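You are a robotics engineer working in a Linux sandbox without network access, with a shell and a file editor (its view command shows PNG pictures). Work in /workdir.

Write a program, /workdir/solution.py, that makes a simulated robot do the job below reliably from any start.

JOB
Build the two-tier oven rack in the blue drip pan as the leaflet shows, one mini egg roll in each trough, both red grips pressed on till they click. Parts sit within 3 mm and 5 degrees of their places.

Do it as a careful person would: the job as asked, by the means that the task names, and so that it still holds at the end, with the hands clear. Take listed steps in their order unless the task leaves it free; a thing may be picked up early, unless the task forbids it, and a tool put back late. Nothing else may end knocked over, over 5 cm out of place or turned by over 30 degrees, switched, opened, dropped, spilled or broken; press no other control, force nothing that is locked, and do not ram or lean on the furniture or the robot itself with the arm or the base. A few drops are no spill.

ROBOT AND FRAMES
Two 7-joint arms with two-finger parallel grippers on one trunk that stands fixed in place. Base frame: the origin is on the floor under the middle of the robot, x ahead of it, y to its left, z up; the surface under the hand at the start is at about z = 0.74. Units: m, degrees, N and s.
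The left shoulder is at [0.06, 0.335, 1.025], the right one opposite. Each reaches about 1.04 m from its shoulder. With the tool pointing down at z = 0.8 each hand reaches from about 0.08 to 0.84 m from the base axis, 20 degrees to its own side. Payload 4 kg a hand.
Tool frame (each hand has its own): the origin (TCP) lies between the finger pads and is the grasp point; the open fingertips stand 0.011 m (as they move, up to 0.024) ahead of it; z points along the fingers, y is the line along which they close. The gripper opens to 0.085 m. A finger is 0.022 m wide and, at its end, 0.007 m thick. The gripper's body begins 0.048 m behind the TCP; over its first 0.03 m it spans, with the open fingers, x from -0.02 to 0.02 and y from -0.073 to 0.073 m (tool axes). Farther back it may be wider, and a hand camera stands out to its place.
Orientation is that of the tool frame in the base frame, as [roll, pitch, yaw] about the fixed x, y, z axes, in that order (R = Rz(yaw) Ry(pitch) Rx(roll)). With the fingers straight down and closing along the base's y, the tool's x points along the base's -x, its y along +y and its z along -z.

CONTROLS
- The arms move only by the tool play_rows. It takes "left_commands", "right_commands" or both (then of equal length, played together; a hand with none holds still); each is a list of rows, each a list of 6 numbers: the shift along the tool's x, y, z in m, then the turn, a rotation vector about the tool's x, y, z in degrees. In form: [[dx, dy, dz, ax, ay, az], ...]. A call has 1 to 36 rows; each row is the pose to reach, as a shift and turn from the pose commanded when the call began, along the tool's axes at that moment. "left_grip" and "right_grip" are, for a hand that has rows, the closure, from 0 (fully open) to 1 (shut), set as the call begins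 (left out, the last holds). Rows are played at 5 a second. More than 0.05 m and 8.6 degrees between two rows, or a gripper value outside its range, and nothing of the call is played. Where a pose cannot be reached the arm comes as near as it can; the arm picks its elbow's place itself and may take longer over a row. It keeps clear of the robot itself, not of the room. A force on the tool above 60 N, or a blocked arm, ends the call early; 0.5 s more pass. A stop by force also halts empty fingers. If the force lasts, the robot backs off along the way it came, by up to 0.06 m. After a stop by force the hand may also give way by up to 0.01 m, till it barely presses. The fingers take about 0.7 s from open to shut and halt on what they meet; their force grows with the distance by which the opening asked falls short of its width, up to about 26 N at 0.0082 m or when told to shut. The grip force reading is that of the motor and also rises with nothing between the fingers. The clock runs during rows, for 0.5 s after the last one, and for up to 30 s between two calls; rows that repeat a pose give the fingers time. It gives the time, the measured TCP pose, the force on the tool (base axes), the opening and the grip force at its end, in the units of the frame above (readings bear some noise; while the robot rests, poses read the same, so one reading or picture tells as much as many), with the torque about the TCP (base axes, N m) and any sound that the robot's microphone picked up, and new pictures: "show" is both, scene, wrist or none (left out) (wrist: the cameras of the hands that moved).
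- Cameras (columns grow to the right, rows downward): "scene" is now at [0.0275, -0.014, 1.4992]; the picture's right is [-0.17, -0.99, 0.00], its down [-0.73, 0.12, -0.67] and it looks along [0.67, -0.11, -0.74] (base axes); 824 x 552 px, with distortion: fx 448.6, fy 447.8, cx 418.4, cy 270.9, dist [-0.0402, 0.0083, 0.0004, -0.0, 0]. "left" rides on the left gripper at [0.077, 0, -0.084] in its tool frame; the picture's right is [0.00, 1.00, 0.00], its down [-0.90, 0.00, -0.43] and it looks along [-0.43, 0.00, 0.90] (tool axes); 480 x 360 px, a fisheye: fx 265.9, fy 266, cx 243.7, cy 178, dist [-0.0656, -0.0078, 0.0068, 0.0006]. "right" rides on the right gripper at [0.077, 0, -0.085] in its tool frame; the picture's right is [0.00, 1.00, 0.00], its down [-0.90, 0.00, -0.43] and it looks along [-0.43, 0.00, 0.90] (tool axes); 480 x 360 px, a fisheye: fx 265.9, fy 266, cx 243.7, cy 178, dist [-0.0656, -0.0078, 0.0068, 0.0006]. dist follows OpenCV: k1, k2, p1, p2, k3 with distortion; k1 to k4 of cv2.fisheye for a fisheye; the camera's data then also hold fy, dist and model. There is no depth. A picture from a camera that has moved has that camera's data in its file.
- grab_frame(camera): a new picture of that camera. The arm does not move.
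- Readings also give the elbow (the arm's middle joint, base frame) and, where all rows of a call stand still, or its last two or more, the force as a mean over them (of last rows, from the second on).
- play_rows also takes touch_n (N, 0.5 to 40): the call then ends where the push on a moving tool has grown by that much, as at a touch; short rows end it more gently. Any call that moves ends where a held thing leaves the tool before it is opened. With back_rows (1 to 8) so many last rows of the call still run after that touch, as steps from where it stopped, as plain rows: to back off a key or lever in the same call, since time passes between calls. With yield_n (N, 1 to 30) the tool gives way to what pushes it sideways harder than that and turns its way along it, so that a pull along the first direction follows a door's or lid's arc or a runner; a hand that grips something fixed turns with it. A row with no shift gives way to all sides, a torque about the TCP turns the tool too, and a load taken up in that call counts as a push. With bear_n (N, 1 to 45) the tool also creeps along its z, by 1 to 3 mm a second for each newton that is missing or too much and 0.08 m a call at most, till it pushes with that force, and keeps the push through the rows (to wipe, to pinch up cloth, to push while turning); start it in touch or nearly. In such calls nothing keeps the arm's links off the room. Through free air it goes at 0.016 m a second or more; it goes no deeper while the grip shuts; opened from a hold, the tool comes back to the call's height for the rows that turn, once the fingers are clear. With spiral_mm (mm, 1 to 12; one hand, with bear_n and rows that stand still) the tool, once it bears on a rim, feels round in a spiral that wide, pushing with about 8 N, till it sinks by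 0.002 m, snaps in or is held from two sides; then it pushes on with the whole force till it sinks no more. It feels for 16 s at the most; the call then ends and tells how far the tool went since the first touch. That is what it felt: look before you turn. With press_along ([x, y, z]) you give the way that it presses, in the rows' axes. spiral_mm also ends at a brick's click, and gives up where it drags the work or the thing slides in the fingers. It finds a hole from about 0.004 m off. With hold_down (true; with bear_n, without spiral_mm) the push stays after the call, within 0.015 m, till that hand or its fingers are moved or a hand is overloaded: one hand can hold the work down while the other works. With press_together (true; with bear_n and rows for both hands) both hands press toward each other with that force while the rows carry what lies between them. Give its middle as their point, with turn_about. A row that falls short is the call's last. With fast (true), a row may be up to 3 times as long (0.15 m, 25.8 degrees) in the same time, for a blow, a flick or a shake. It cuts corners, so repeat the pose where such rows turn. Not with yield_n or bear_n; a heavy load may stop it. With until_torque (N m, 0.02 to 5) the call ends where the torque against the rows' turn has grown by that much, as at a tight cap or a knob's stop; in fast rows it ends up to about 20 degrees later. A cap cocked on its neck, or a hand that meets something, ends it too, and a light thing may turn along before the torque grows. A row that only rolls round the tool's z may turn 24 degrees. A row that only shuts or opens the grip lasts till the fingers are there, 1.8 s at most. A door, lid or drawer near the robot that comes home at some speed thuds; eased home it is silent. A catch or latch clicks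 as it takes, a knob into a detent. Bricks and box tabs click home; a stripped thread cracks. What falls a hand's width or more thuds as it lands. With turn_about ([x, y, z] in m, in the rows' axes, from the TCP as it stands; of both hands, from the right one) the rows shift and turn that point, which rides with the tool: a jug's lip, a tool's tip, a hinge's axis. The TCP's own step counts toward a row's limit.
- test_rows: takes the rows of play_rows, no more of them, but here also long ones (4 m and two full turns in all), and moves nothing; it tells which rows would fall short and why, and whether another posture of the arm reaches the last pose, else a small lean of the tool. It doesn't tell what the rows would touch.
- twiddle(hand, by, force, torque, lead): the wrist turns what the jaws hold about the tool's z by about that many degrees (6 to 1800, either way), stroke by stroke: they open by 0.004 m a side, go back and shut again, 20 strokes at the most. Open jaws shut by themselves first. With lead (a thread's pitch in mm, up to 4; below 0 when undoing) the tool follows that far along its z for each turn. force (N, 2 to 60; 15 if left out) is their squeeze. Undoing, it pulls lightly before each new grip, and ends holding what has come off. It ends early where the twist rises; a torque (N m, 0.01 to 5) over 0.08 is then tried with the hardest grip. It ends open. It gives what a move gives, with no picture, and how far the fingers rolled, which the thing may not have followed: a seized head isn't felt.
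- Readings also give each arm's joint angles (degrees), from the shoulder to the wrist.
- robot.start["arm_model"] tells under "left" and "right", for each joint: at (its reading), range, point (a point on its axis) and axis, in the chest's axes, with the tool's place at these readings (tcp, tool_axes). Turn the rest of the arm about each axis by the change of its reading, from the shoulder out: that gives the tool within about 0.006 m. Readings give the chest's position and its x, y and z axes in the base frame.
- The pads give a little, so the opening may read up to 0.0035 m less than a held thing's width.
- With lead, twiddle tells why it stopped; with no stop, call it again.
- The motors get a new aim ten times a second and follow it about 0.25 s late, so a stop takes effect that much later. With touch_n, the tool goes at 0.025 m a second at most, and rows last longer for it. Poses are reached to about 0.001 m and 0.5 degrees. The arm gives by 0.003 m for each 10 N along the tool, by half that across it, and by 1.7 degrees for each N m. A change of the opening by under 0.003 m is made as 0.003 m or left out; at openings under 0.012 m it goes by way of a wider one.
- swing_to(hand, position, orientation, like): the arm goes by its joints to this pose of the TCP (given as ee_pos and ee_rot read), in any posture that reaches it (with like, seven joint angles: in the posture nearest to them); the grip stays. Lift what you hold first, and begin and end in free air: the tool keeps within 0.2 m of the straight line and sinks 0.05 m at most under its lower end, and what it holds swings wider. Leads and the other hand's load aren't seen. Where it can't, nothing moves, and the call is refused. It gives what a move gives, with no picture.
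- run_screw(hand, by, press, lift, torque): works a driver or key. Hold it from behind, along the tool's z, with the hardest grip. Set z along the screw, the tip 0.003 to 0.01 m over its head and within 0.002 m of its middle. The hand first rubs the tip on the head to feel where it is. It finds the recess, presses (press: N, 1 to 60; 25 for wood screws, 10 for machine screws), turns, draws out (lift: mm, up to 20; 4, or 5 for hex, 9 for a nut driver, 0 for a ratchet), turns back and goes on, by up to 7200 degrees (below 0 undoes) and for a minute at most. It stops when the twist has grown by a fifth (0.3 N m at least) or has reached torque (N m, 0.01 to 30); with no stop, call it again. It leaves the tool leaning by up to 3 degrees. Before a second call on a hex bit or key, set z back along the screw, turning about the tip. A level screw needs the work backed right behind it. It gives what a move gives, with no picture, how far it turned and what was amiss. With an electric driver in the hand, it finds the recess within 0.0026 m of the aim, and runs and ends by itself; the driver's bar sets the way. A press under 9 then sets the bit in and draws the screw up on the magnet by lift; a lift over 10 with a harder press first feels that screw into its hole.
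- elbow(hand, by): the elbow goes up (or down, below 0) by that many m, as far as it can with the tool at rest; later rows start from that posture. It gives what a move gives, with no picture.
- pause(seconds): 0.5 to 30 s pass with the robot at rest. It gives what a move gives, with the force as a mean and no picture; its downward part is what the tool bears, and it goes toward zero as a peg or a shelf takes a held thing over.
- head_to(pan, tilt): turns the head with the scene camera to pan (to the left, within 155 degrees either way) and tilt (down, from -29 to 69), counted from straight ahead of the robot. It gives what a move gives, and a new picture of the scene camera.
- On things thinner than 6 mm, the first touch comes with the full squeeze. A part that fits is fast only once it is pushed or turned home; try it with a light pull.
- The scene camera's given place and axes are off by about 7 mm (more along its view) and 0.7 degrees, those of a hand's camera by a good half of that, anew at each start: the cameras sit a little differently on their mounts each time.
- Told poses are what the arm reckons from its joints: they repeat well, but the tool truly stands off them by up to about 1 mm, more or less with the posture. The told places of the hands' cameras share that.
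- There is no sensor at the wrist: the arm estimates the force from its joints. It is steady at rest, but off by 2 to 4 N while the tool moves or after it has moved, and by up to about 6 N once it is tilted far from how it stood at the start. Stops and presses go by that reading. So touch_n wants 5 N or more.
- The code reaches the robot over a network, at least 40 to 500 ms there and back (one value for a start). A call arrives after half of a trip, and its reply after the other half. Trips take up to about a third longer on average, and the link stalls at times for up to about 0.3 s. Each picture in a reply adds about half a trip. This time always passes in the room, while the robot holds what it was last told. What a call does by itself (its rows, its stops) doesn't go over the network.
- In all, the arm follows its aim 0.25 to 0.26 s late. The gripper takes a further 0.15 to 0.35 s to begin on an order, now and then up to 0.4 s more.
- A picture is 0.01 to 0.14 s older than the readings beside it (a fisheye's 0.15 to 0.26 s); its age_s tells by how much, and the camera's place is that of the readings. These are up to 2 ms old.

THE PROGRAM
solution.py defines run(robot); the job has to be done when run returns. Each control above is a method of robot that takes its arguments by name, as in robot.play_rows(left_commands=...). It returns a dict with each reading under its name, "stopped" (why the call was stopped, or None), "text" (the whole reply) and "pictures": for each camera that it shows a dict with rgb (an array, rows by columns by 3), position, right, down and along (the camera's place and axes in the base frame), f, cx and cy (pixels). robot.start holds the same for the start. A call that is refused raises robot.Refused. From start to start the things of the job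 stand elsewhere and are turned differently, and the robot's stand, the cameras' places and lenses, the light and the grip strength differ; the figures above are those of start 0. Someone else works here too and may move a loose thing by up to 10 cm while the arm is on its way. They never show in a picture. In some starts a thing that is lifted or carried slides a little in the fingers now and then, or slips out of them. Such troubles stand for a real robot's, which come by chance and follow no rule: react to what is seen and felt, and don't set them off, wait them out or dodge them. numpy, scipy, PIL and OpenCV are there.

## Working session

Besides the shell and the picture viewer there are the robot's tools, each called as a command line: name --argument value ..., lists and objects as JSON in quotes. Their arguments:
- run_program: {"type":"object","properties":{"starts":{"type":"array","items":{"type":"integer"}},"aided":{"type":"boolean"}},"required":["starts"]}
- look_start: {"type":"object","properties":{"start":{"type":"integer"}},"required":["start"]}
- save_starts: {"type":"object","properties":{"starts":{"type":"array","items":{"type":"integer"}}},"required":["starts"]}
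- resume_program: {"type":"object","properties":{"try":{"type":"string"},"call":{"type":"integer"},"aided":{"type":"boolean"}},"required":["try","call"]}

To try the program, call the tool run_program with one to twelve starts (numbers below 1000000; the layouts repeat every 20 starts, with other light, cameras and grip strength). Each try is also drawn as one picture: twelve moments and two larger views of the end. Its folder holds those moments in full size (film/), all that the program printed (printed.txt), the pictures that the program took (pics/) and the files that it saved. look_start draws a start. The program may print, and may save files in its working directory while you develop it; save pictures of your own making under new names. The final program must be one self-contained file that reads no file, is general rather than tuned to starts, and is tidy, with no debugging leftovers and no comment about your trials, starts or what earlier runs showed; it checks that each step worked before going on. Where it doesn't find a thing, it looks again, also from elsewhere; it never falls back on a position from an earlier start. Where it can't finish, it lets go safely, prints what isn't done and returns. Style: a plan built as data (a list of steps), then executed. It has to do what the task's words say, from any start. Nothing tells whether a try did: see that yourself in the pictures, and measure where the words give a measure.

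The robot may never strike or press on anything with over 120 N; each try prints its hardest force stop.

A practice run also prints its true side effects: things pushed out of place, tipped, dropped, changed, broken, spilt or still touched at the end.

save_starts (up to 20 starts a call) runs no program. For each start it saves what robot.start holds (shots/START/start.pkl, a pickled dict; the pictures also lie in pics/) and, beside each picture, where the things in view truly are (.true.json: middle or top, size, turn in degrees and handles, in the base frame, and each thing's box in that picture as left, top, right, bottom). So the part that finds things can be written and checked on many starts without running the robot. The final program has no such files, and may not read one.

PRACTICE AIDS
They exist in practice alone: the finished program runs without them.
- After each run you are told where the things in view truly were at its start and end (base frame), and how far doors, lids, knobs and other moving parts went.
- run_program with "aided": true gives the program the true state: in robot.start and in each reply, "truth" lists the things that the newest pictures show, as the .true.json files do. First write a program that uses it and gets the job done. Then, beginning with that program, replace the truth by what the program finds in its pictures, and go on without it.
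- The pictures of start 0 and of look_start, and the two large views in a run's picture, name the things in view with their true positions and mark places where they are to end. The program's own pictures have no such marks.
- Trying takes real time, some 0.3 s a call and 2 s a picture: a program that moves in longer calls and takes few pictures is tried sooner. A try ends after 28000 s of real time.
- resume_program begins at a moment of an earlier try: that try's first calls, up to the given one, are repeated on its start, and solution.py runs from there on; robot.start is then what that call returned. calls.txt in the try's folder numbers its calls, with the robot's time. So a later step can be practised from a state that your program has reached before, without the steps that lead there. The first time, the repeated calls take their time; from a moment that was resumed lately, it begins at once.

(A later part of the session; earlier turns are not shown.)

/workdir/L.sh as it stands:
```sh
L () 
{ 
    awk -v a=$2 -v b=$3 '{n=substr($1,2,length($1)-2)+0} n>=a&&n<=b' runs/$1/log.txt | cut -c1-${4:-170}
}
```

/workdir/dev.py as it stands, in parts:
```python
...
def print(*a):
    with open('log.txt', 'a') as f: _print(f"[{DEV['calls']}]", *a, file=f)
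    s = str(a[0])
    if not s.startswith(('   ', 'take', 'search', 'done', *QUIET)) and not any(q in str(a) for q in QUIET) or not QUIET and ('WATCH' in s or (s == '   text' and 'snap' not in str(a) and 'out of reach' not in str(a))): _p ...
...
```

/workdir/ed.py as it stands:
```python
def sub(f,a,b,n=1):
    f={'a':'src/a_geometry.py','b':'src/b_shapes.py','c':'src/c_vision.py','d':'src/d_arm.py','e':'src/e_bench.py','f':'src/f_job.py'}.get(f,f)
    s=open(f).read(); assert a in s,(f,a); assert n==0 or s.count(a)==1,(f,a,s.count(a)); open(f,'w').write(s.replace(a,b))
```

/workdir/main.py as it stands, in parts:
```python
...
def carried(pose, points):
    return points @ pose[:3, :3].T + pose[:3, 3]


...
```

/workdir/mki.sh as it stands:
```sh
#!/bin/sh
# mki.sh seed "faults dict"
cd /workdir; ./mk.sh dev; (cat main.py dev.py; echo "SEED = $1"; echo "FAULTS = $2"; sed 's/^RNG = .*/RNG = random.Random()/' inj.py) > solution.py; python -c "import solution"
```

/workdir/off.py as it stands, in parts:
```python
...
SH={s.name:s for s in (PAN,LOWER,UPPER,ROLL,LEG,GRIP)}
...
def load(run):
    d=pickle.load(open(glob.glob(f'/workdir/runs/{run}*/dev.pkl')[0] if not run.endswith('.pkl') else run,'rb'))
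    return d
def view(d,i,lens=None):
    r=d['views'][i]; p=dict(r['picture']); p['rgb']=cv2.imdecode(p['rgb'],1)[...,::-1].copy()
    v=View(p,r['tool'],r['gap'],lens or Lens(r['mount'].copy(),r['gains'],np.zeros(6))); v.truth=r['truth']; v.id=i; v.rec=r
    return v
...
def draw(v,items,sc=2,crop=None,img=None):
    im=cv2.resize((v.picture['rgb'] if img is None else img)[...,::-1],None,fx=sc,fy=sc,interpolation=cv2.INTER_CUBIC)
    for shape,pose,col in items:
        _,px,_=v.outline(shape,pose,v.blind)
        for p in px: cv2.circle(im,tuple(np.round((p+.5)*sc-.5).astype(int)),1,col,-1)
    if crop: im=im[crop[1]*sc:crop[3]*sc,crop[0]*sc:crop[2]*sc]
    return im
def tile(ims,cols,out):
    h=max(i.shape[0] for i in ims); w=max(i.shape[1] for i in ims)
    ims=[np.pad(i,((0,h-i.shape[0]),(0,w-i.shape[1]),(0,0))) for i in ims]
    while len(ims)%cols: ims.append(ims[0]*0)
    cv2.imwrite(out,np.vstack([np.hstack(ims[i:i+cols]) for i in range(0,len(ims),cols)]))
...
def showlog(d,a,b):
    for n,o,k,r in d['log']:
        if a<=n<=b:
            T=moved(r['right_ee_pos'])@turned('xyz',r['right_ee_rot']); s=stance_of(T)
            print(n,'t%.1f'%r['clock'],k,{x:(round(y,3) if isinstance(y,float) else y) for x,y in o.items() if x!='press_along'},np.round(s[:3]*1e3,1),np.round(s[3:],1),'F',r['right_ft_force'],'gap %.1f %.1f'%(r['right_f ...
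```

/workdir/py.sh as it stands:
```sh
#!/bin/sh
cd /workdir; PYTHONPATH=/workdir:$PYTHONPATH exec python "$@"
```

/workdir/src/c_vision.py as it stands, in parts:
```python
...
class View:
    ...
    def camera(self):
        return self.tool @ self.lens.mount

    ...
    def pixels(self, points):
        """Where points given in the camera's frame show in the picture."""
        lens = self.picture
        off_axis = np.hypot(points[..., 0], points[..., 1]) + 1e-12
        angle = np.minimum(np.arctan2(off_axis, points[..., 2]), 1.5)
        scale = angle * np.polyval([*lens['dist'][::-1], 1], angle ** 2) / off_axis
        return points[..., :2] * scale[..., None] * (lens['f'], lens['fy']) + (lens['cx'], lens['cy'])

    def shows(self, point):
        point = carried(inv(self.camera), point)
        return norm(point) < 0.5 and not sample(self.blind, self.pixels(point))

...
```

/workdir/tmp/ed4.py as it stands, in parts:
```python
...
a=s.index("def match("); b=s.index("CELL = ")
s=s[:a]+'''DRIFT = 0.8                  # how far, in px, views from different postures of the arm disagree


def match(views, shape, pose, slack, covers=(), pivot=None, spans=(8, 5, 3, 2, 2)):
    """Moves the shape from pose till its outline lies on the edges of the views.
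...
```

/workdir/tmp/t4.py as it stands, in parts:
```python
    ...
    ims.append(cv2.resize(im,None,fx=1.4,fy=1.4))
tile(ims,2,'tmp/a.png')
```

run_program --starts '[66,68,69,70]' --aided true

```text
start 66: the program ran to its end; ended at 1101 s after 454 calls; force stops 0; side effects: none; picture: runs/055_start66/film.png
truly, at the start (base frame, m): blue drip pan middle [0.687, -0.332, 0.749], turned 87.0 degrees; black lower rack middle [0.516, -0.549, 0.763], turned -85.0 degrees; silver upper rack middle [0.8, -0.602, 0.762], turned 16.0 degrees; rack leg middle [0.477, -0.197, 0.783], turned -78.0 degrees; rack leg middle [0.486, -0.236, 0.783], turned -78.0 degrees; rack leg middle [0.495, -0.275, 0.783], turned -78.0 degrees; rack leg middle [0.503, -0.314, 0.783], turned -78.0 degrees; mini egg roll middle [0.593, 0.094, 0.757], turned -22.0 degrees; mini egg roll middle [0.574, 0.046, 0.757], turned -22.0 degrees; mini egg roll middle [0.555, -0.002, 0.757], turned -22.0 degrees; mini egg roll middle [0.536, -0.051, 0.757], turned -22.0 degrees; mini egg roll middle [0.705, 0.05, 0.757], turned -22.0 degrees; mini egg roll middle [0.685, 0.002, 0.757], turned -22.0 degrees; mini egg roll middle [0.666, -0.046, 0.757], turned -22.0 degrees; mini egg roll middle [0.647, -0.095, 0.757], turned -22.0 degrees; red grip middle [0.537, -0.391, 0.748], turned -47.0 degrees
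truly, at the end (base frame, m): blue drip pan middle [0.687, -0.332, 0.749], turned 87.0 degrees; black lower rack middle [0.687, -0.332, 0.767], turned -92.0 degrees; silver upper rack middle [0.8, -0.602, 0.762], turned 16.0 degrees; rack leg middle [0.633, -0.231, 0.793], turned 96.0 degrees; rack leg middle [0.625, -0.43, 0.793], turned -101.0 degrees; rack leg middle [0.741, -0.434, 0.793], turned -73.0 degrees; rack leg middle [0.749, -0.235, 0.793], turned -72.0 degrees; mini egg roll middle [0.593, 0.094, 0.757], turned -22.0 degrees; mini egg roll middle [0.684, -0.399, 0.769], turned -2.0 degrees; mini egg roll middle [0.687, -0.311, 0.769], turned -2.0 degrees; mini egg roll middle [0.689, -0.267, 0.769], turned -2.0 degrees; mini egg roll middle [0.705, 0.05, 0.757], turned -22.0 degrees; mini egg roll middle [0.685, 0.002, 0.757], turned -22.0 degrees; mini egg roll middle [0.666, -0.046, 0.757], turned -22.0 degrees; mini egg roll middle [0.686, -0.355, 0.769], turned -2.0 degrees; red grip middle [0.537, -0.391, 0.748], turned -47.0 degrees
[116] egg roll into the lower trough at -22 mm: the egg roll is not where it was
[192] INJECT drop leg 0.76 [ 665.05 -434.27  852.72] from base [ -21.84 -101.96  108.72]
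[239] INJECT drop leg 0.62 [ 674.48 -225.81  853.35] from base [-13.08 106.07 109.35]
[290] leg into the socket at -100, -58 mm: the leg is not where it was
[324] leg into the socket at -100, -58 mm: the leg is not where it was
[368] INJECT drop leg 0.40 [ 557.63 -449.79  833.74] from base [-130.16 -117.7    89.74]
[453] VERDICT ok lower rack 0.0/0.0/1 egg roll 1.3/1.7/1 leg 1.1/2.3/0
[453] cpu 132 views 150

start 68: the program ran to its end; ended at 784 s after 316 calls; force stops 0; side effects: none; picture: runs/055_start68/film.png
truly, at the start (base frame, m): blue drip pan middle [0.645, -0.128, 0.749], turned -85.0 degrees; black lower rack middle [0.447, -0.421, 0.763], turned -83.0 degrees; silver upper rack middle [0.643, -0.406, 0.762], turned -81.0 degrees; rack leg middle [0.476, -0.012, 0.783], turned -88.0 degrees; rack leg middle [0.477, -0.052, 0.783], turned -88.0 degrees; rack leg middle [0.479, -0.092, 0.783], turned -88.0 degrees; rack leg middle [0.48, -0.132, 0.783], turned -88.0 degrees; mini egg roll middle [0.466, 0.241, 0.757], turned 15.0 degrees; mini egg roll middle [0.479, 0.191, 0.757], turned 15.0 degrees; mini egg roll middle [0.493, 0.141, 0.757], turned 15.0 degrees; mini egg roll middle [0.507, 0.091, 0.757], turned 15.0 degrees; mini egg roll middle [0.581, 0.273, 0.757], turned 15.0 degrees; mini egg roll middle [0.595, 0.223, 0.757], turned 15.0 degrees; mini egg roll middle [0.609, 0.173, 0.757], turned 15.0 degrees; mini egg roll middle [0.622, 0.122, 0.757], turned 15.0 degrees; red grip middle [0.4, -0.026, 0.748], turned -61.0 degrees
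truly, at the end (base frame, m): blue drip pan middle [0.645, -0.128, 0.749], turned -85.0 degrees; black lower rack middle [0.645, -0.127, 0.767], turned -85.0 degrees; silver upper rack middle [0.643, -0.406, 0.762], turned -81.0 degrees; rack leg middle [0.597, -0.232, 0.793], turned -85.0 degrees; rack leg middle [0.577, -0.033, 0.793], turned 105.0 degrees; rack leg middle [0.693, -0.022, 0.793], turned -84.0 degrees; rack leg middle [0.712, -0.221, 0.793], turned -95.0 degrees; mini egg roll middle [0.651, -0.194, 0.769], turned 5.0 degrees; mini egg roll middle [0.647, -0.15, 0.769], turned 5.0 degrees; mini egg roll middle [0.643, -0.106, 0.769], turned 5.0 degrees; mini egg roll middle [0.638, -0.062, 0.769], turned 5.0 degrees; mini egg roll middle [0.581, 0.273, 0.757], turned 15.0 degrees; mini egg roll middle [0.595, 0.223, 0.757], turned 15.0 degrees; mini egg roll middle [0.609, 0.173, 0.757], turned 15.0 degrees; mini egg roll middle [0.622, 0.122, 0.757], turned 15.0 degrees; red grip middle [0.4, -0.026, 0.748], turned -61.0 degrees
[134] INJECT drop leg 0.61 [ 551.57 -216.93  853.36] from base [-93.63 -88.25 109.36]
[195] INJECT drop leg 0.18 [478.89 -87.71 854.84] from base [-166.71   40.32  110.84]
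[242] INJECT drop leg 0.77 [576.74 -36.61 837.2 ] from base [-67.32  91.52  93.2 ]
[315] VERDICT ok lower rack 1.0/1.0/0 egg roll 1.5/1.3/0 leg 1.6/1.7/0
[315] cpu 87 views 101

start 69: the program ran to its end; ended at 2774 s after 859 calls; force stops 0; side effects: none; picture: runs/055_start69/film.png
truly, at the start (base frame, m): blue drip pan middle [0.622, -0.18, 0.749], turned -88.0 degrees; black lower rack middle [0.5, -0.506, 0.763], turned -84.0 degrees; silver upper rack middle [0.667, -0.509, 0.762], turned -89.0 degrees; rack leg middle [0.495, -0.141, 0.783], turned -95.0 degrees; rack leg middle [0.491, -0.181, 0.783], turned -95.0 degrees; rack leg middle [0.487, -0.221, 0.783], turned -95.0 degrees; rack leg middle [0.483, -0.26, 0.783], turned -95.0 degrees; mini egg roll middle [0.481, 0.175, 0.757], turned 9.0 degrees; mini egg roll middle [0.489, 0.123, 0.757], turned 9.0 degrees; mini egg roll middle [0.497, 0.072, 0.757], turned 9.0 degrees; mini egg roll middle [0.505, 0.021, 0.757], turned 9.0 degrees; mini egg roll middle [0.6, 0.193, 0.757], turned 9.0 degrees; mini egg roll middle [0.608, 0.142, 0.757], turned 9.0 degrees; mini egg roll middle [0.616, 0.09, 0.757], turned 9.0 degrees; mini egg roll middle [0.624, 0.039, 0.757], turned 9.0 degrees; red grip middle [0.412, -0.154, 0.748], turned -34.0 degrees
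truly, at the end (base frame, m): blue drip pan middle [0.622, -0.18, 0.749], turned -88.0 degrees; black lower rack middle [0.624, -0.18, 0.767], turned -88.0 degrees; silver upper rack middle [0.667, -0.509, 0.762], turned -89.0 degrees; rack leg middle [0.562, -0.082, 0.793], turned -97.0 degrees; rack leg middle [0.569, -0.282, 0.793], turned -133.0 degrees; rack leg middle [0.685, -0.278, 0.793], turned -98.0 degrees; rack leg middle [0.625, -0.267, 0.761], turned 131.0 degrees; mini egg roll middle [0.626, -0.246, 0.769], turned 2.0 degrees; mini egg roll middle [0.625, -0.202, 0.769], turned 2.0 degrees; mini egg roll middle [0.623, -0.158, 0.769], turned 2.0 degrees; mini egg roll middle [0.621, -0.114, 0.769], turned 2.0 degrees; mini egg roll middle [0.6, 0.193, 0.757], turned 9.0 degrees; mini egg roll middle [0.608, 0.142, 0.757], turned 9.0 degrees; mini egg roll middle [0.616, 0.09, 0.757], turned 9.0 degrees; mini egg roll middle [0.624, 0.039, 0.757], turned 9.0 degrees; red grip middle [0.412, -0.154, 0.748], turned -34.0 degrees
[28] find the parts: the views of the lower rack do not agree
[170] INJECT drop leg 0.75 [ 644.63 -283.15  853.11] from base [  22.24 -101.39  109.11]
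[278] INJECT drop leg 0.15 [ 490.9  -185.49  882.51] from base [-131.51   -3.64  138.51]
[349] GAUGED slide 0.0
[389] INJECT drop leg 0.22 [ 489.96 -144.28  837.61] from base [-133.29   37.05   93.61]
[461] check the lower tier: out of place: egg roll into the lower trough at -66 mm; leg into the socket at -100, 58 mm
[535] leg into the socket at -100, 58 mm: found no leg
[557] leg into the socket at -100, 58 mm: found no leg
[605] leg into the socket at -100, 58 mm: found no leg
[655] leg into the socket at -100, 58 mm: found no leg
[692] leg into the socket at -100, 58 mm: found no leg
[727] leg into the socket at -100, 58 mm: found no leg
[749] leg into the socket at -100, 58 mm: found no leg
[772] leg into the socket at -100, 58 mm: found no leg
[813] leg into the socket at -100, 58 mm: the leg is not where it was
[857] leg into the socket at -100, 58 mm: found no leg
[858] not done: leg into the socket at -100, 58 mm; check the lower tier
[858] VERDICT CHECK lower rack 2.0/2.0/0 egg roll 0.7/2.2/0 leg 116.5/114.5/0
[858] cpu 658 views 331

start 70: the program ran to its end; ended at 4040 s after 1054 calls; force stops 0; side effects: none; picture: runs/055_start70/film.png
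truly, at the start (base frame, m): blue drip pan middle [0.588, -0.281, 0.749], turned -98.0 degrees; black lower rack middle [0.424, -0.541, 0.763], turned 85.0 degrees; silver upper rack middle [0.69, -0.562, 0.762], turned -180.0 degrees; rack leg middle [0.425, -0.209, 0.783], turned -83.0 degrees; rack leg middle [0.429, -0.249, 0.783], turned -83.0 degrees; rack leg middle [0.434, -0.289, 0.783], turned -83.0 degrees; rack leg middle [0.438, -0.328, 0.783], turned -83.0 degrees; mini egg roll middle [0.449, 0.148, 0.757], turned -12.0 degrees; mini egg roll middle [0.438, 0.097, 0.757], turned -12.0 degrees; mini egg roll middle [0.426, 0.046, 0.757], turned -12.0 degrees; mini egg roll middle [0.415, -0.005, 0.757], turned -12.0 degrees; mini egg roll middle [0.566, 0.122, 0.757], turned -12.0 degrees; mini egg roll middle [0.555, 0.071, 0.757], turned -12.0 degrees; mini egg roll middle [0.544, 0.021, 0.757], turned -12.0 degrees; mini egg roll middle [0.533, -0.03, 0.757], turned -12.0 degrees; red grip middle [0.375, -0.391, 0.748], turned 88.0 degrees
truly, at the end (base frame, m): blue drip pan middle [0.588, -0.281, 0.749], turned -98.0 degrees; black lower rack middle [0.589, -0.281, 0.767], turned 82.0 degrees; silver upper rack middle [0.69, -0.562, 0.762], turned -180.0 degrees; rack leg middle [0.545, -0.175, 0.793], turned -94.0 degrees; rack leg middle [0.66, -0.19, 0.793], turned -88.0 degrees; rack leg middle [0.634, -0.388, 0.793], turned -44.0 degrees; rack leg middle [0.596, -0.239, 0.761], turned -100.0 degrees; mini egg roll middle [0.449, 0.148, 0.757], turned -12.0 degrees; mini egg roll middle [0.581, -0.346, 0.769], turned -8.0 degrees; mini egg roll middle [0.591, -0.259, 0.769], turned -8.0 degrees; mini egg roll middle [0.599, -0.215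, 0.769], turned -8.0 degrees; mini egg roll middle [0.566, 0.122, 0.757], turned -12.0 degrees; mini egg roll middle [0.555, 0.071, 0.757], turned -12.0 degrees; mini egg roll middle [0.544, 0.021, 0.757], turned -12.0 degrees; mini egg roll middle [0.586, -0.302, 0.769], turned -8.0 degrees; red grip middle [0.375, -0.391, 0.748], turned 88.0 degrees
[152] INJECT drop leg 0.12 [ 433.62 -281.29  867.39] from base [-155.07    0.27  123.39]
[214] INJECT drop leg 0.61 [ 597.35 -225.9   837.97] from base [ 7.41 56.42 93.97]
[316] INJECT drop leg 0.60 [ 425.17 -205.89  928.12] from base [-163.96   75.93  184.12]
[437] leg into the socket at 100, -58 mm: found no leg
[512] leg into the socket at 100, -58 mm: something is in the way
[512] leg into the socket at 100, -58 mm: the leg cannot be reached
[512] leg into the socket at 100, -58 mm: the leg cannot be reached
[628] leg into the socket at 100, -58 mm: found no leg
[656] leg into the socket at 100, -58 mm: the arm did not get there
[656] leg into the socket at 100, -58 mm: the leg cannot be reached
[656] leg into the socket at 100, -58 mm: the leg cannot be reached
[740] leg into the socket at 100, -58 mm: found no leg
[842] leg into the socket at 100, -58 mm: found no leg
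[954] leg into the socket at 100, -58 mm: found no leg
[1052] leg into the socket at 100, -58 mm: found no leg
[1053] not done: leg into the socket at 100, -58 mm; check the lower tier
[1053] VERDICT CHECK lower rack 1.0/1.0/0 egg roll 1.2/2.2/0 leg 117.5/118.4/0
[1053] cpu 904 views 362
```

```bash
cd /workdir && source L.sh; L 055_start69 170 392 125 | grep "take\|search\|done\|lowered" | awk '{$1=$1};1' | head -30; ./py.sh - <<'E'
from off import *
ims=[]
for run,P,lo in (('055_start69',(.625,-.267,.761),170),('055_start70',(.596,-.239,.761),214),('053_start63',(.548,-.104,.761),219)):
    d=load(run); P=np.array(P); n=0
    for i in d['views']:
        if i>lo+4:
            v=view(d,i); c=v.camera[:3,3]-P
            if v.shows(P) and norm(c)<.3 and c[2]/norm(c)>.8:
                c=v.pixels(carried(inv(v.camera),P)).astype(int); im=v.picture['rgb'][...,::-1]; im=np.pad(im,((70,70),(70,70),(0,0)))[c[1]:c[1]+140,c[0]:c[0]+140]; im=cv2.resize(im,None,fx=2.5,fy=2.5); cv2.putText(im,str(i),(5,25),0,.8,(0,255,255),2); ims.append(im); n+=1
                if n==4: break
tile(ims,4,'tmp/a.png')
E
```

```text
[179] search leg 3 missing 1 cpu 35
[191] search leg 3 missing 1 cpu 47
[201] search leg 4 missing 0 (182.8 -99.8 -14.8|0.0 t113) cpu 63
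[214] search leg 3 missing 1 cpu 79
[214] take leg cost 0.0 [ 0.49 -0.22 0.8 -0. 0. -95.43] -> [ 0.68 -0.28 0.81 -0. 0. -97.7 ]
[225] lowered short 0.2 [0.4, -0.5, 6.3] [-10.5, 60.9, -37.5, 60.5, 34.9, 68.7, 57.9]
[229] done: leg into the socket at 100, 58 mm
[242] search leg 3 missing 0 (124.3 -116.2 -43.1|0.0 t0) cpu 93
[255] search leg 2 missing 1 cpu 109
[266] search leg 2 missing 1 cpu 126
[266] take leg cost 0.0 [ 0.49 -0.18 0.8 4.98 -0.47 -95.43] -> [ 0.68 -0.08 0.81 4.95 -0.68 -97.79]
[287] search leg 2 missing 1 (-0.6 6.9 -4.0|0.0 t20) cpu 139
[296] search leg 2 missing 1 (-0.3 6.7 -4.0|0.0 t20) cpu 153
[308] search leg 2 missing 1 (-0.3 6.2 -4.0|0.0 t20) cpu 165
[318] search leg 3 missing 0 (-0.3 5.9 -4.0|0.0 t20) (126.9 -119.3 -47.2|0.0 t0) cpu 181
[332] search leg 2 missing 1 (-0.3 6.1 -4.0|0.0 t20) cpu 199
[332] take leg cost 0.2 [ 0.49 -0.17 0.8 4.92 -0.87 -100. ] -> [ 0.68 -0.08 0.81 4.95 -0.68 -97.79]
[345] lowered short 7.1 [0.1, -2.2, 0.6] [8.6, 62.7, -31.8, 51.5, 25.4, 69.0, 49.3]
[348] lowered short -3.5 [0.3, -1.0, 1.6] [7.7, 61.5, -31.7, 53.6, 25.1, 68.1, 49.3]
[352] lowered short 6.1 [0.4, -1.9, -0.1] [9.0, 62.5, -30.9, 51.7, 25.1, 68.9, 49.4]
[355] done: leg into the socket at -100, 58 mm
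[369] search leg 2 missing 0 cpu 212
[377] take leg cost 0.0 [ 0.49 -0.14 0.8 -0. 0. -95.43] -> [ 0.56 -0.08 0.81 -0. 0. -98.09]
```

View /workdir/tmp/a.png

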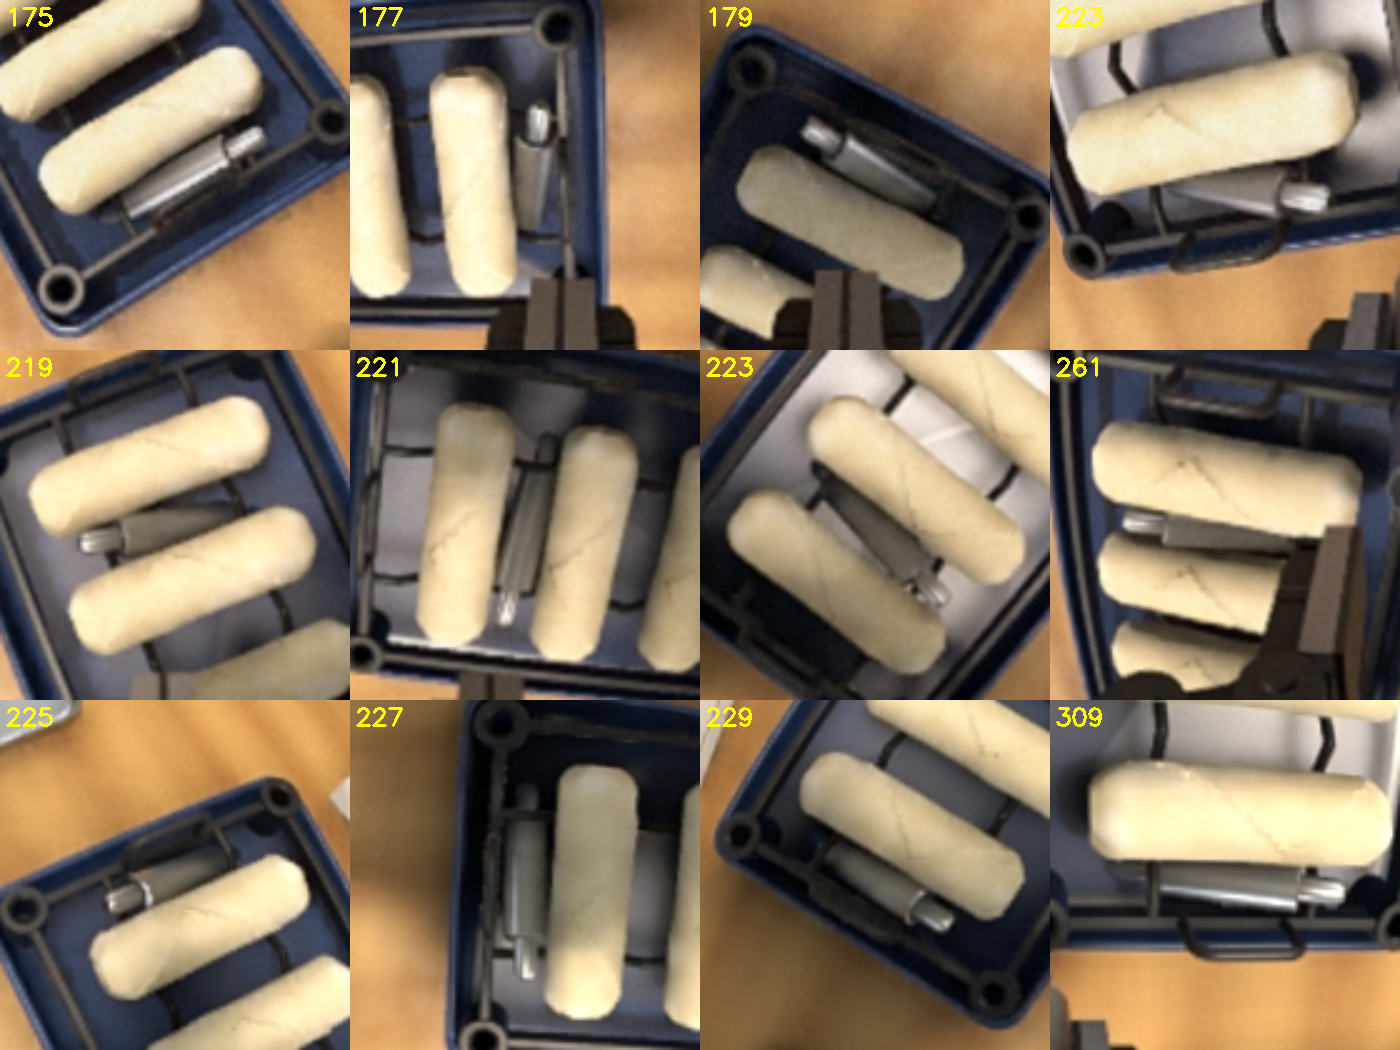

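```bash
cd /workdir && ./py.sh - <<'E'
from ed import sub
sub('e', "cost += 0.25 * sum((abs(t[:3, 3]", "cost += 0.5 * sum((abs(t[:3, 3]")
E
./mki.sh 1 "{('red grip',1):(.8,.9), ('red grip',3):'mid', 'stop':16}"
```

```text
(no output)
```

run_program --starts '[50,71,72,73]' --aided true

```text
start 50: the program ran to its end; ended at 1808 s after 649 calls; force stops 0; side effects: none; picture: runs/056_start50/film.png
truly, at the start (base frame, m): blue drip pan middle [0.588, -0.281, 0.749], turned -98.0 degrees; black lower rack middle [0.424, -0.541, 0.763], turned 85.0 degrees; silver upper rack middle [0.689, -0.563, 0.762], turned -180.0 degrees; rack leg middle [0.425, -0.209, 0.783], turned -83.0 degrees; rack leg middle [0.429, -0.249, 0.783], turned -83.0 degrees; rack leg middle [0.434, -0.289, 0.783], turned -83.0 degrees; rack leg middle [0.438, -0.329, 0.783], turned -83.0 degrees; mini egg roll middle [0.449, 0.148, 0.757], turned -12.0 degrees; mini egg roll middle [0.438, 0.097, 0.757], turned -12.0 degrees; mini egg roll middle [0.426, 0.046, 0.757], turned -12.0 degrees; mini egg roll middle [0.415, -0.005, 0.757], turned -12.0 degrees; mini egg roll middle [0.566, 0.122, 0.757], turned -12.0 degrees; mini egg roll middle [0.555, 0.071, 0.757], turned -12.0 degrees; mini egg roll middle [0.544, 0.02, 0.757], turned -12.0 degrees; mini egg roll middle [0.533, -0.03, 0.757], turned -12.0 degrees; red grip middle [0.375, -0.391, 0.748], turned 88.0 degrees
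truly, at the end (base frame, m): blue drip pan middle [0.588, -0.281, 0.749], turned -98.0 degrees; black lower rack middle [0.588, -0.284, 0.767], turned 82.0 degrees; silver upper rack middle [0.549, -0.253, 0.789], turned -87.0 degrees; rack leg middle [0.516, -0.375, 0.793], turned -89.0 degrees; rack leg middle [0.545, -0.177, 0.793], turned -88.0 degrees; rack leg middle [0.631, -0.391, 0.793], turned -94.0 degrees; rack leg middle [0.7, -0.221, 0.754], turned -117.0 degrees; mini egg roll middle [0.449, 0.148, 0.757], turned -12.0 degrees; mini egg roll middle [0.584, -0.349, 0.769], turned -8.0 degrees; mini egg roll middle [0.59, -0.262, 0.769], turned -8.0 degrees; mini egg roll middle [0.598, -0.218, 0.769], turned -8.0 degrees; mini egg roll middle [0.566, 0.122, 0.757], turned -12.0 degrees; mini egg roll middle [0.555, 0.071, 0.757], turned -12.0 degrees; mini egg roll middle [0.544, 0.02, 0.757], turned -12.0 degrees; mini egg roll middle [0.583, -0.305, 0.769], turned -8.0 degrees; red grip middle [0.538, -0.152, 0.798], turned 93.0 degrees
[249] INJECT drop red grip 0.88 [ 600.03 -179.92  897.71] from base [ 10.85 100.43  81.71]
[345] INJECT drop at [ -3.37 -10.31  75.  ]
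[419] red grip on to the tab at 100 mm: the upper rack is not where it was
[443] red grip on to the tab at 100 mm: the upper rack is not where it was
[466] red grip on to the tab at 100 mm: the upper rack is not where it was
[490] red grip on to the tab at 100 mm: the upper rack is not where it was
[522] red grip on to the tab at 100 mm: the upper rack is not where it was
[546] red grip on to the tab at 100 mm: the upper rack is not where it was
[569] red grip on to the tab at 100 mm: the upper rack is not where it was
[593] red grip on to the tab at 100 mm: the upper rack is not where it was
[616] red grip on to the tab at 100 mm: the upper rack is not where it was
[640] red grip on to the tab at 100 mm: the upper rack is not where it was
[648] not done: red grip on to the tab at 100 mm
[648] VERDICT CHECK lower rack 3.0/3.0/0 egg roll 5.2/5.8/0 leg 62.9/64.3/0 upper rack 69.9/68.6/11 red grip 12.5/0.0/0
[648] cpu 213 views 239

start 71: the program ran to its end; ended at 957 s after 384 calls; force stops 0; side effects: none; picture: runs/056_start71/film.png
truly, at the start (base frame, m): blue drip pan middle [0.619, -0.092, 0.749], turned -98.0 degrees; black lower rack middle [0.485, -0.353, 0.763], turned 87.0 degrees; silver upper rack middle [0.658, -0.352, 0.762], turned 87.0 degrees; rack leg middle [0.46, -0.071, 0.783], turned -82.0 degrees; rack leg middle [0.466, -0.111, 0.783], turned -82.0 degrees; rack leg middle [0.472, -0.15, 0.783], turned -82.0 degrees; rack leg middle [0.478, -0.19, 0.783], turned -82.0 degrees; mini egg roll middle [0.509, 0.295, 0.757], turned -3.0 degrees; mini egg roll middle [0.507, 0.243, 0.757], turned -3.0 degrees; mini egg roll middle [0.505, 0.191, 0.757], turned -3.0 degrees; mini egg roll middle [0.502, 0.139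, 0.757], turned -3.0 degrees; mini egg roll middle [0.629, 0.289, 0.757], turned -3.0 degrees; mini egg roll middle [0.627, 0.237, 0.757], turned -3.0 degrees; mini egg roll middle [0.625, 0.185, 0.757], turned -3.0 degrees; mini egg roll middle [0.622, 0.133, 0.757], turned -3.0 degrees; red grip middle [0.37, -0.302, 0.748], turned 39.0 degrees
truly, at the end (base frame, m): blue drip pan middle [0.619, -0.092, 0.749], turned -98.0 degrees; black lower rack middle [0.619, -0.091, 0.767], turned 82.0 degrees; silver upper rack middle [0.619, -0.091, 0.838], turned 82.0 degrees; rack leg middle [0.547, -0.181, 0.793], turned -78.0 degrees; rack leg middle [0.576, 0.016, 0.793], turned -79.0 degrees; rack leg middle [0.691, -0.001, 0.793], turned -99.0 degrees; rack leg middle [0.661, -0.198, 0.793], turned -78.0 degrees; mini egg roll middle [0.509, 0.295, 0.757], turned -3.0 degrees; mini egg roll middle [0.616, -0.113, 0.769], turned -8.0 degrees; mini egg roll middle [0.623, -0.069, 0.769], turned -8.0 degrees; mini egg roll middle [0.629, -0.026, 0.769], turned -8.0 degrees; mini egg roll middle [0.629, 0.289, 0.757], turned -3.0 degrees; mini egg roll middle [0.627, 0.237, 0.757], turned -3.0 degrees; mini egg roll middle [0.625, 0.185, 0.757], turned -3.0 degrees; mini egg roll middle [0.608, -0.156, 0.769], turned 172.0 degrees; red grip middle [0.634, 0.008, 0.858], turned -98.0 degrees
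[272] INJECT drop red grip 0.88 [631.55   6.99 897.63] from base [12.75 98.37 81.63]
[347] INJECT drop at [76.82 -2.18 75.  ]
[383] VERDICT ok lower rack 1.0/1.0/0 egg roll 1.8/2.3/0 leg 1.5/2.1/0 upper rack 0.0/1.0/0 red grip 1.1/1.5/0
[383] cpu 73 views 118

start 72: the program ran to its end; ended at 1130 s after 431 calls; force stops 0; side effects: none; picture: runs/056_start72/film.png
truly, at the start (base frame, m): blue drip pan middle [0.622, -0.124, 0.749], turned -85.0 degrees; black lower rack middle [0.464, -0.421, 0.763], turned 99.0 degrees; silver upper rack middle [0.634, -0.373, 0.762], turned -88.0 degrees; rack leg middle [0.488, -0.086, 0.783], turned -98.0 degrees; rack leg middle [0.483, -0.125, 0.783], turned -98.0 degrees; rack leg middle [0.478, -0.165, 0.783], turned -98.0 degrees; rack leg middle [0.472, -0.204, 0.783], turned -98.0 degrees; mini egg roll middle [0.515, 0.253, 0.757], turned 10.0 degrees; mini egg roll middle [0.524, 0.201, 0.757], turned 10.0 degrees; mini egg roll middle [0.533, 0.15, 0.757], turned 10.0 degrees; mini egg roll middle [0.542, 0.099, 0.757], turned 10.0 degrees; mini egg roll middle [0.633, 0.273, 0.757], turned 10.0 degrees; mini egg roll middle [0.642, 0.222, 0.757], turned 10.0 degrees; mini egg roll middle [0.651, 0.17, 0.757], turned 10.0 degrees; mini egg roll middle [0.66, 0.119, 0.757], turned 10.0 degrees; red grip middle [0.416, 0.007, 0.748], turned -161.0 degrees
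truly, at the end (base frame, m): blue drip pan middle [0.623, -0.124, 0.749], turned -85.0 degrees; black lower rack middle [0.622, -0.124, 0.767], turned 95.0 degrees; silver upper rack middle [0.623, -0.124, 0.838], turned -85.0 degrees; rack leg middle [0.573, -0.229, 0.793], turned -94.0 degrees; rack leg middle [0.557, -0.029, 0.793], turned -95.0 degrees; rack leg middle [0.672, -0.019, 0.793], turned -105.0 degrees; rack leg middle [0.689, -0.219, 0.793], turned -95.0 degrees; mini egg roll middle [0.628, -0.189, 0.769], turned -175.0 degrees; mini egg roll middle [0.625, -0.146, 0.769], turned 5.0 degrees; mini egg roll middle [0.62, -0.102, 0.769], turned 5.0 degrees; mini egg roll middle [0.617, -0.058, 0.769], turned 5.0 degrees; mini egg roll middle [0.633, 0.273, 0.757], turned 10.0 degrees; mini egg roll middle [0.642, 0.222, 0.757], turned 10.0 degrees; mini egg roll middle [0.651, 0.17, 0.757], turned 10.0 degrees; mini egg roll middle [0.66, 0.119, 0.757], turned 10.0 degrees; red grip middle [0.631, -0.224, 0.858], turned -86.0 degrees
[256] INJECT drop red grip 0.81 [548.49 -26.3  898.33] from base [-74.22  99.22  82.33]
[349] INJECT drop at [-54.24  -6.67  75.  ]
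[372] red grip on to the tab at 100 mm: something is in the way
[378] red grip on to the tab at 100 mm: something is in the way
[430] VERDICT ok lower rack 1.0/1.0/0 egg roll 1.1/1.1/0 leg 1.6/1.0/0 upper rack 1.0/0.0/0 red grip 0.8/0.8/1
[430] cpu 77 views 131

start 73: the program ran to its end; ended at 1044 s after 442 calls; force stops 0; side effects: none; picture: runs/056_start73/film.png
truly, at the start (base frame, m): blue drip pan middle [0.555, -0.107, 0.749], turned -87.0 degrees; black lower rack middle [0.449, -0.435, 0.763], turned -82.0 degrees; silver upper rack middle [0.659, -0.392, 0.762], turned -114.0 degrees; rack leg middle [0.415, -0.051, 0.783], turned -89.0 degrees; rack leg middle [0.415, -0.091, 0.783], turned -89.0 degrees; rack leg middle [0.416, -0.131, 0.783], turned -89.0 degrees; rack leg middle [0.417, -0.171, 0.783], turned -89.0 degrees; mini egg roll middle [0.45, 0.283, 0.757], turned -15.0 degrees; mini egg roll middle [0.437, 0.233, 0.757], turned -15.0 degrees; mini egg roll middle [0.423, 0.183, 0.757], turned -15.0 degrees; mini egg roll middle [0.41, 0.133, 0.757], turned -15.0 degrees; mini egg roll middle [0.566, 0.252, 0.757], turned -15.0 degrees; mini egg roll middle [0.553, 0.202, 0.757], turned -15.0 degrees; mini egg roll middle [0.539, 0.152, 0.757], turned -15.0 degrees; mini egg roll middle [0.526, 0.102, 0.757], turned -15.0 degrees; red grip middle [0.43, -0.255, 0.748], turned -67.0 degrees
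truly, at the end (base frame, m): blue drip pan middle [0.555, -0.107, 0.749], turned -87.0 degrees; black lower rack middle [0.555, -0.107, 0.767], turned -87.0 degrees; silver upper rack middle [0.556, -0.107, 0.838], turned -87.0 degrees; rack leg middle [0.503, -0.21, 0.793], turned -87.0 degrees; rack leg middle [0.492, -0.01, 0.793], turned -87.0 degrees; rack leg middle [0.608, -0.005, 0.793], turned -87.0 degrees; rack leg middle [0.618, -0.204, 0.793], turned -87.0 degrees; mini egg roll middle [0.45, 0.283, 0.757], turned -15.0 degrees; mini egg roll middle [0.558, -0.174, 0.769], turned -177.0 degrees; mini egg roll middle [0.555, -0.086, 0.769], turned 3.0 degrees; mini egg roll middle [0.551, -0.042, 0.769], turned 3.0 degrees; mini egg roll middle [0.566, 0.252, 0.757], turned -15.0 degrees; mini egg roll middle [0.553, 0.202, 0.757], turned -15.0 degrees; mini egg roll middle [0.539, 0.152, 0.757], turned -15.0 degrees; mini egg roll middle [0.556, -0.13, 0.769], turned 3.0 degrees; red grip middle [0.561, -0.207, 0.858], turned -88.0 degrees
[286] INJECT drop red grip 0.85 [516.45  -8.38 898.12] from base [-39.32  99.39  82.12]
[363] INJECT drop at [-55.15   1.63  75.  ]
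[386] red grip on to the tab at 100 mm: something is in the way
[391] red grip on to the tab at 100 mm: something is in the way
[441] VERDICT ok lower rack 0.0/0.0/0 egg roll 1.5/1.5/0 leg 1.0/1.0/0 upper rack 1.0/1.0/0 red grip 0.3/0.8/1
[441] cpu 92 views 137
```

```bash
cd /workdir && source L.sh; L 056_start50 345 420 150 | grep -v "load\|fit" | awk '{$1=$1};1' | head -30; ./py.sh - <<'E'
from off import *
d=load('056_start50'); ims=[]
ids=[i for i in d['views'] if 352<i<380]; print(ids)
for i in ids[-6:]:
    v=view(d,i); im=draw(v,[(SH[n],p,(0,255,0)) for n,p,b,h in v.rec['parts'] if n=='red grip' and not b],1); cv2.putText(im,str(i),(5,25),0,.8,(0,255,255),2); ims.append(cv2.resize(im,None,fx=1.2,fy=1.2))
tile(ims,3,'tmp/a.png')
E
```

```text
[345] INJECT drop at [ -3.37 -10.31 75. ]
[345] red grip on to the tab at 100 mm: injected drop
[346] red grip on to the tab at 100 mm: the red grip has slipped out of the hand
[354] search red grip 1 missing 0 [ 549.87 -467.24 753.71] cpu 79
[365] take red grip cost 0.0 [ 0.55 -0.47 0.77 -0.69 0.13 -190.56] -> [ 0.57 -0.37 0.88 0.07 0.48 -187.9 ]
[369] unmoved True
[372] took gap 15.6 F 23.9 [-30.7, 45.5, -25.5, 91.2, 24.8, 48.9, -14.4]
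[377] lowered short 14.0 [-2.5, -1.4, 1.1] [-21.2, 39.3, -28.1, 85.1, 20.4, 60.3, -19.6]
[382] lowered short 9.1 [-1.2, -0.7, 2.6] [-21.3, 38.5, -27.2, 87.4, 20.1, 57.0, -19.8]
[387] lowered short 13.5 [-1.5, 0.7, 2.2] [-21.0, 37.6, -26.5, 87.7, 19.5, 57.0, -19.7]
[392] lowered short 13.3 [-0.8, 0.8, 1.2] [-20.9, 36.8, -26.0, 89.2, 19.1, 55.1, -19.6]
[397] lowered short 13.8 [-0.8, -0.1, 1.6] [-20.7, 36.4, -25.4, 89.6, 18.6, 54.6, -19.2]
[399] WATCH silver upper rack [0.587, -0.279, 0.86] -99.0 9
[401] WATCH silver upper rack [0.549, -0.213, 0.853] -79.0 35
[401] WATCH rack leg [0.7, -0.221, 0.754] -117.0 106
[403] WATCH silver upper rack [0.552, -0.247, 0.793] -81.0 18
[409] search drip pan 1 missing 0 cpu 89
[419] red grip on to the tab at 100 mm: the upper rack is not where it was
[354, 357, 359, 361, 363, 365, 367, 369, 374, 379]
```

```bash
cd /workdir && source L.sh; L 056_start50 363 402 150 | grep "load\|fit\|SLID" | awk '{$1=$1};1' | head -40; ./py.sh - <<'E'
from off import *
d=load('056_start50'); ims=[]
showlog(d,375,399)
for i in (365,374,379,384,394,399):
    v=view(d,i); im=draw(v,[(SH[n],p,(0,255,0)) for n,p,b,h in v.rec['parts'] if n=='red grip' and not b],2,(120,60,360,300)); cv2.putText(im,str(i),(5,25),0,.8,(0,255,255),2); ims.append(im)
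tile(ims,3,'tmp/a.png')
E
```

```text
[365] fit red grip 1.00/1 moved 0.6 1.0 -
[367] fit red grip 1.00/1 moved 0.5 0.9 -
[369] fit red grip 1.00/1 moved 0.2 0.3 -
[374] load red grip - gap 16.0 F 23.5
[374] fit red grip held 1.00/1 moved 1.3 1.0 -
[374] fit drip pan 0.96/1 moved 0.7 0.1 (0.2 -0.2 0.0|0.4 t0)
[374] fit upper rack 0.61/1 moved 1.4 0.2 (-0.8 1.1 -7.0|-0.2 t4)
[379] load red grip - gap 16.0 F 23.9
[379] fit red grip held 1.00/1 moved 0.3 1.3 -
[379] fit drip pan 0.99/1 moved 0.3 0.1 (0.4 -0.3 0.0|0.6 t0)
[379] fit upper rack 0.62/1 moved 0.1 0.2 (-0.7 1.0 -7.0|-0.4 t4)
[384] load red grip - gap 16.0 F 24.1
[384] fit red grip held 1.00/1 moved 0.2 0.1 -
[384] fit drip pan 0.98/1 moved 0.1 0.0 (0.5 -0.3 0.0|0.5 t0)
[384] fit upper rack 0.63/1 moved 0.7 0.2 (-1.3 0.7 -7.0|-0.5 t4)
[389] load red grip - gap 16.0 F 24.0
[389] fit red grip held 1.00/1 moved 0.2 1.2 -
[389] fit drip pan 0.99/1 moved 0.0 0.1 (0.5 -0.3 0.0|0.4 t0)
[389] fit upper rack 0.64/1 moved 1.3 0.2 (-0.7 1.5 -7.0|0.1 t4)
[394] load red grip - gap 16.0 F 23.3
[394] fit red grip held 1.00/1 moved 0.4 0.5 -
[394] fit drip pan 0.97/1 moved 0.3 0.0 (0.2 -0.5 0.0|0.5 t0)
[394] fit upper rack 0.63/1 moved 0.9 0.3 (-0.6 1.0 -7.0|-0.2 t4)
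[399] load red grip - gap 16.0 F 24.2
[399] fit red grip held 1.00/1 moved 0.4 0.0 -
[399] fit drip pan 0.95/1 moved 0.1 0.0 (0.2 -0.6 0.0|0.5 t0)
[399] fit upper rack 0.40/1 moved 1.1 0.5 (-2.1 2.9 -22.0|-0.7 t9)
[401] load red grip - gap 16.0 F 23.5
[401] fit upper rack 0.15/1 moved 2.2 1.2 (38.1 -63.5 -15.0|-21.4 t35)
375 t882.9 2 {} [ 573.8 -372.6  907.1] [   0.2   -0.4 -188.1] F [-0.6, 0.1, 0.8] gap 16.0 24.3 
376 t886.1 19 {'touch_n': 7} [ 574.2 -372.4  890.6] [   0.1   -0.4 -188.1] F [-1.6, -0.4, 1.5] gap 16.0 23.9 stopped in row 13 (right hand): the forc
377 t887.6 10 {'touch_n': 7} [ 574.6 -372.3  890.5] [  -0.3   -0.4 -188.1] F [-2.5, -1.4, 1.1] gap 16.0 23.3 stopped in row 4 (right hand): the force
378 t889.1 4 {} [ 573.8 -372.9  915.6] [  -0.3   -0.4 -188.1] F [-2.1, -1.2, -1.6] gap 16.0 23.7 
379 t889.9 1 {'show': 'wrist'} [ 573.7 -372.9  915.3] [  -0.3   -0.4 -188.1] F [-2.2, -1.2, -1.7] gap 16.0 23.9 
380 t891.2 2 {} [ 573.3 -373.1  907.9] [  -0.1   -1.9 -188.4] F [-1.0, -1.2, -1.2] gap 16.0 23.7 
381 t894.9 19 {'touch_n': 7} [ 573.8 -373.3  886.6] [  -0.1   -1.8 -188.4] F [-0.7, 0.1, 2.8] gap 16.0 24.1 stopped in row 15 (right hand): the forc
382 t896.6 8 {'touch_n': 7} [ 574.3 -373.3  886. ] [  -0.2   -2.  -188.5] F [-1.2, -0.7, 2.6] gap 16.0 24.2 stopped in row 5 (right hand): the force
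383 t898.2 5 {} [ 574.1 -373.1  916.3] [  -0.2   -2.1 -188.5] F [-1.4, -0.1, -2.1] gap 16.0 23.4 
384 t899.1 1 {'show': 'wrist'} [ 573.9 -373.1  916. ] [  -0.2   -2.1 -188.5] F [-1.4, -0.1, -2.2] gap 16.0 24.1 
385 t900.4 2 {} [ 571.5 -373.8  907.8] [  -0.2   -2.  -188.9] F [-0.6, -0.8, -0.7] gap 16.0 23.9 
386 t903.4 18 {'touch_n': 7} [ 572.3 -373.5  890.6] [  -0.3   -2.  -188.9] F [-1.0, 0.6, 2.2] gap 16.0 24.1 stopped in row 12 (right hand): the forc
387 t904.9 10 {'touch_n': 7} [ 572.3 -374.1  890.6] [  -0.3   -2.2 -188.9] F [-1.5, 0.7, 2.2] gap 16.0 23.6 stopped in row 4 (right hand): the force
388 t906.3 4 {} [ 571.8 -374.   916.6] [  -0.2   -1.9 -188.9] F [-0.2, 0.2, -0.3] gap 16.0 23.6 
389 t907.2 1 {'show': 'wrist'} [ 571.7 -374.   916.4] [  -0.2   -1.9 -188.9] F [-0.3, 0.1, -0.2] gap 16.0 24.0 
390 t908.5 2 {} [ 569.9 -372.5  907.7] [  -0.2   -3.  -188.9] F [-1.3, 0.4, 0.4] gap 16.0 23.8 
391 t911.7 19 {'touch_n': 7} [ 571.2 -373.2  890.7] [  -0.2   -3.  -188.9] F [-1.6, 0.2, 1.4] gap 16.0 23.2 stopped in row 13 (right hand): the forc
392 t913.2 10 {'touch_n': 7} [ 571.1 -373.   890.6] [  -0.3   -3.2 -188.9] F [-0.8, 0.8, 1.2] gap 16.0 24.2 stopped in row 4 (right hand): the force
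393 t914.6 4 {} [ 570.9 -372.5  917.3] [  -0.5   -2.7 -188.4] F [-0.9, -0.6, -0.9] gap 16.0 23.9 
394 t915.5 1 {'show': 'wrist'} [ 570.8 -372.6  917.1] [  -0.5   -2.7 -188.4] F [-0.9, -0.6, -0.8] gap 16.0 23.3 
395 t916.8 2 {} [ 569.5 -373.8  907.5] [  -0.7   -3.1 -188.9] F [-1.8, -1.1, 0.7] gap 16.0 23.8 
396 t920.0 19 {'touch_n': 7} [ 570.9 -373.1  890.8] [  -0.7   -3.1 -188.9] F [-0.5, -0.4, 1.1] gap 16.0 24.5 stopped in row 13 (right hand): the forc
397 t921.6 10 {'touch_n': 7} [ 570.4 -373.8  890.9] [  -0.3   -3.4 -189. ] F [-0.8, -0.1, 1.6] gap 16.0 23.5 stopped in row 5 (right hand): the force
398 t923.1 4 {} [ 570.1 -373.1  916.4] [  -0.5   -3.4 -188.8] F [-0.8, 1.6, -3.6] gap 16.0 23.8 
399 t923.9 1 {'show': 'wrist'} [ 570.1 -373.2  916.2] [  -0.4   -3.4 -188.9] F [-0.9, 1.5, -3.3] gap 16.0 24.2 
```

```bash
cd /workdir && source L.sh; L 056_start50 245 346 150 | grep -v "load\|fit red\|fit drip\|unmoved" | awk '{$1=$1};1' | cut -c1-130 | head -40; ./py.sh - <<'E'
from off import *
d=load('056_start50'); last=None
for i in d['views']:
    if 230<i<380:
        s=[(t['centre'],t['yaw'],t['tilt']) for t in d['views'][i]['truth'] if t['name']=='silver upper rack']
        if s and s!=last: print(i,s); last=s
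E
```

```text
[249] INJECT drop red grip 0.88 [ 600.03 -179.92 897.71] from base [ 10.85 100.43 81.71]
[249] red grip on to the tab at -100 mm: injected drop
[250] red grip on to the tab at -100 mm: the red grip has slipped out of the hand
[261] search red grip 1 missing 1 [ 430.99 -147.56 748. ] cpu 47
[274] search red grip 2 missing 0 [ 430.78 -147.46 748. ] cpu 62
[282] take red grip cost 1.2 [ 0.59 -0.17 0.88 -10.8 -23.83 -186. ] -> [ 0.46 -0.54 0.77 -0. 9.93 -180. ]
[289] took gap 16.0 F 23.8 [12.7, 32.3, -23.2, 98.1, 48.8, 46.6, -69.9]
[290] SLID red grip (-0.3 0.2 -1.1|-84.1 t34) in tool [-0.73 -0.35 0.86]
[293] lowered short 0.7 [-3.2, -0.6, 5.8] [-39.7, 48.9, -23.8, 93.5, 27.3, 53.6, 3.0]
[298] take red grip cost 0.0 [ 0.46 -0.55 0.77 0. 0. -180.4 ] -> [ 0.6 -0.18 0.88 0. 0. -187.29]
[305] took gap 15.6 F 24.3 [-45.2, 40.4, -25.8, 102.7, 25.2, 42.9, 6.0]
[308] fit upper rack 0.50/1 moved 2.5 1.0 (-0.9 -2.6 -7.0|-0.2 t4)
[310] fit upper rack 0.62/1 moved 4.5 0.7 (-0.1 0.1 -7.0|0.1 t4)
[313] lowered short 0.7 [-2.9, -0.5, 5.7] [1.7, 45.7, -27.7, 75.0, 22.6, 64.1, -40.1]
[314] text ['heard: snap']
[317] done: red grip on to the tab at -100 mm
[319] take red grip cost 3.5 [ 0.43 -0.13 0.77 -44.76 -4.62 -264.11] -> [ 0.46 -0.56 0.77 45. 0. -270. ]
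[326] took gap 42.4 F 23.0 [57.3, 55.4, 12.4, 86.7, 23.1, 71.9, -145.0]
[330] lowered short 0.5 [-2.4, 0.1, 0.3] [-61.6, 67.4, -27.1, 70.3, -6.7, 78.2, -43.3]
[334] take red grip cost 0.0 [ 0.46 -0.54 0.77 0. 0. -179.48] -> [ 0.57 -0.37 0.88 0. 0. -187.9 ]
[341] took gap 15.6 F 23.4 [-51.6, 43.2, -36.0, 102.7, 34.3, 45.7, -1.3]
[343] text ['heard: thud']
[345] INJECT drop at [ -3.37 -10.31 75. ]
[345] red grip on to the tab at 100 mm: injected drop
[346] red grip on to the tab at 100 mm: the red grip has slipped out of the hand
236 [([0.589, -0.28, 0.838], -97.0, 0)]
258 [([0.592, -0.275, 0.839], -98.0, 0)]
261 [([0.588, -0.275, 0.845], -98.0, 4)]
```

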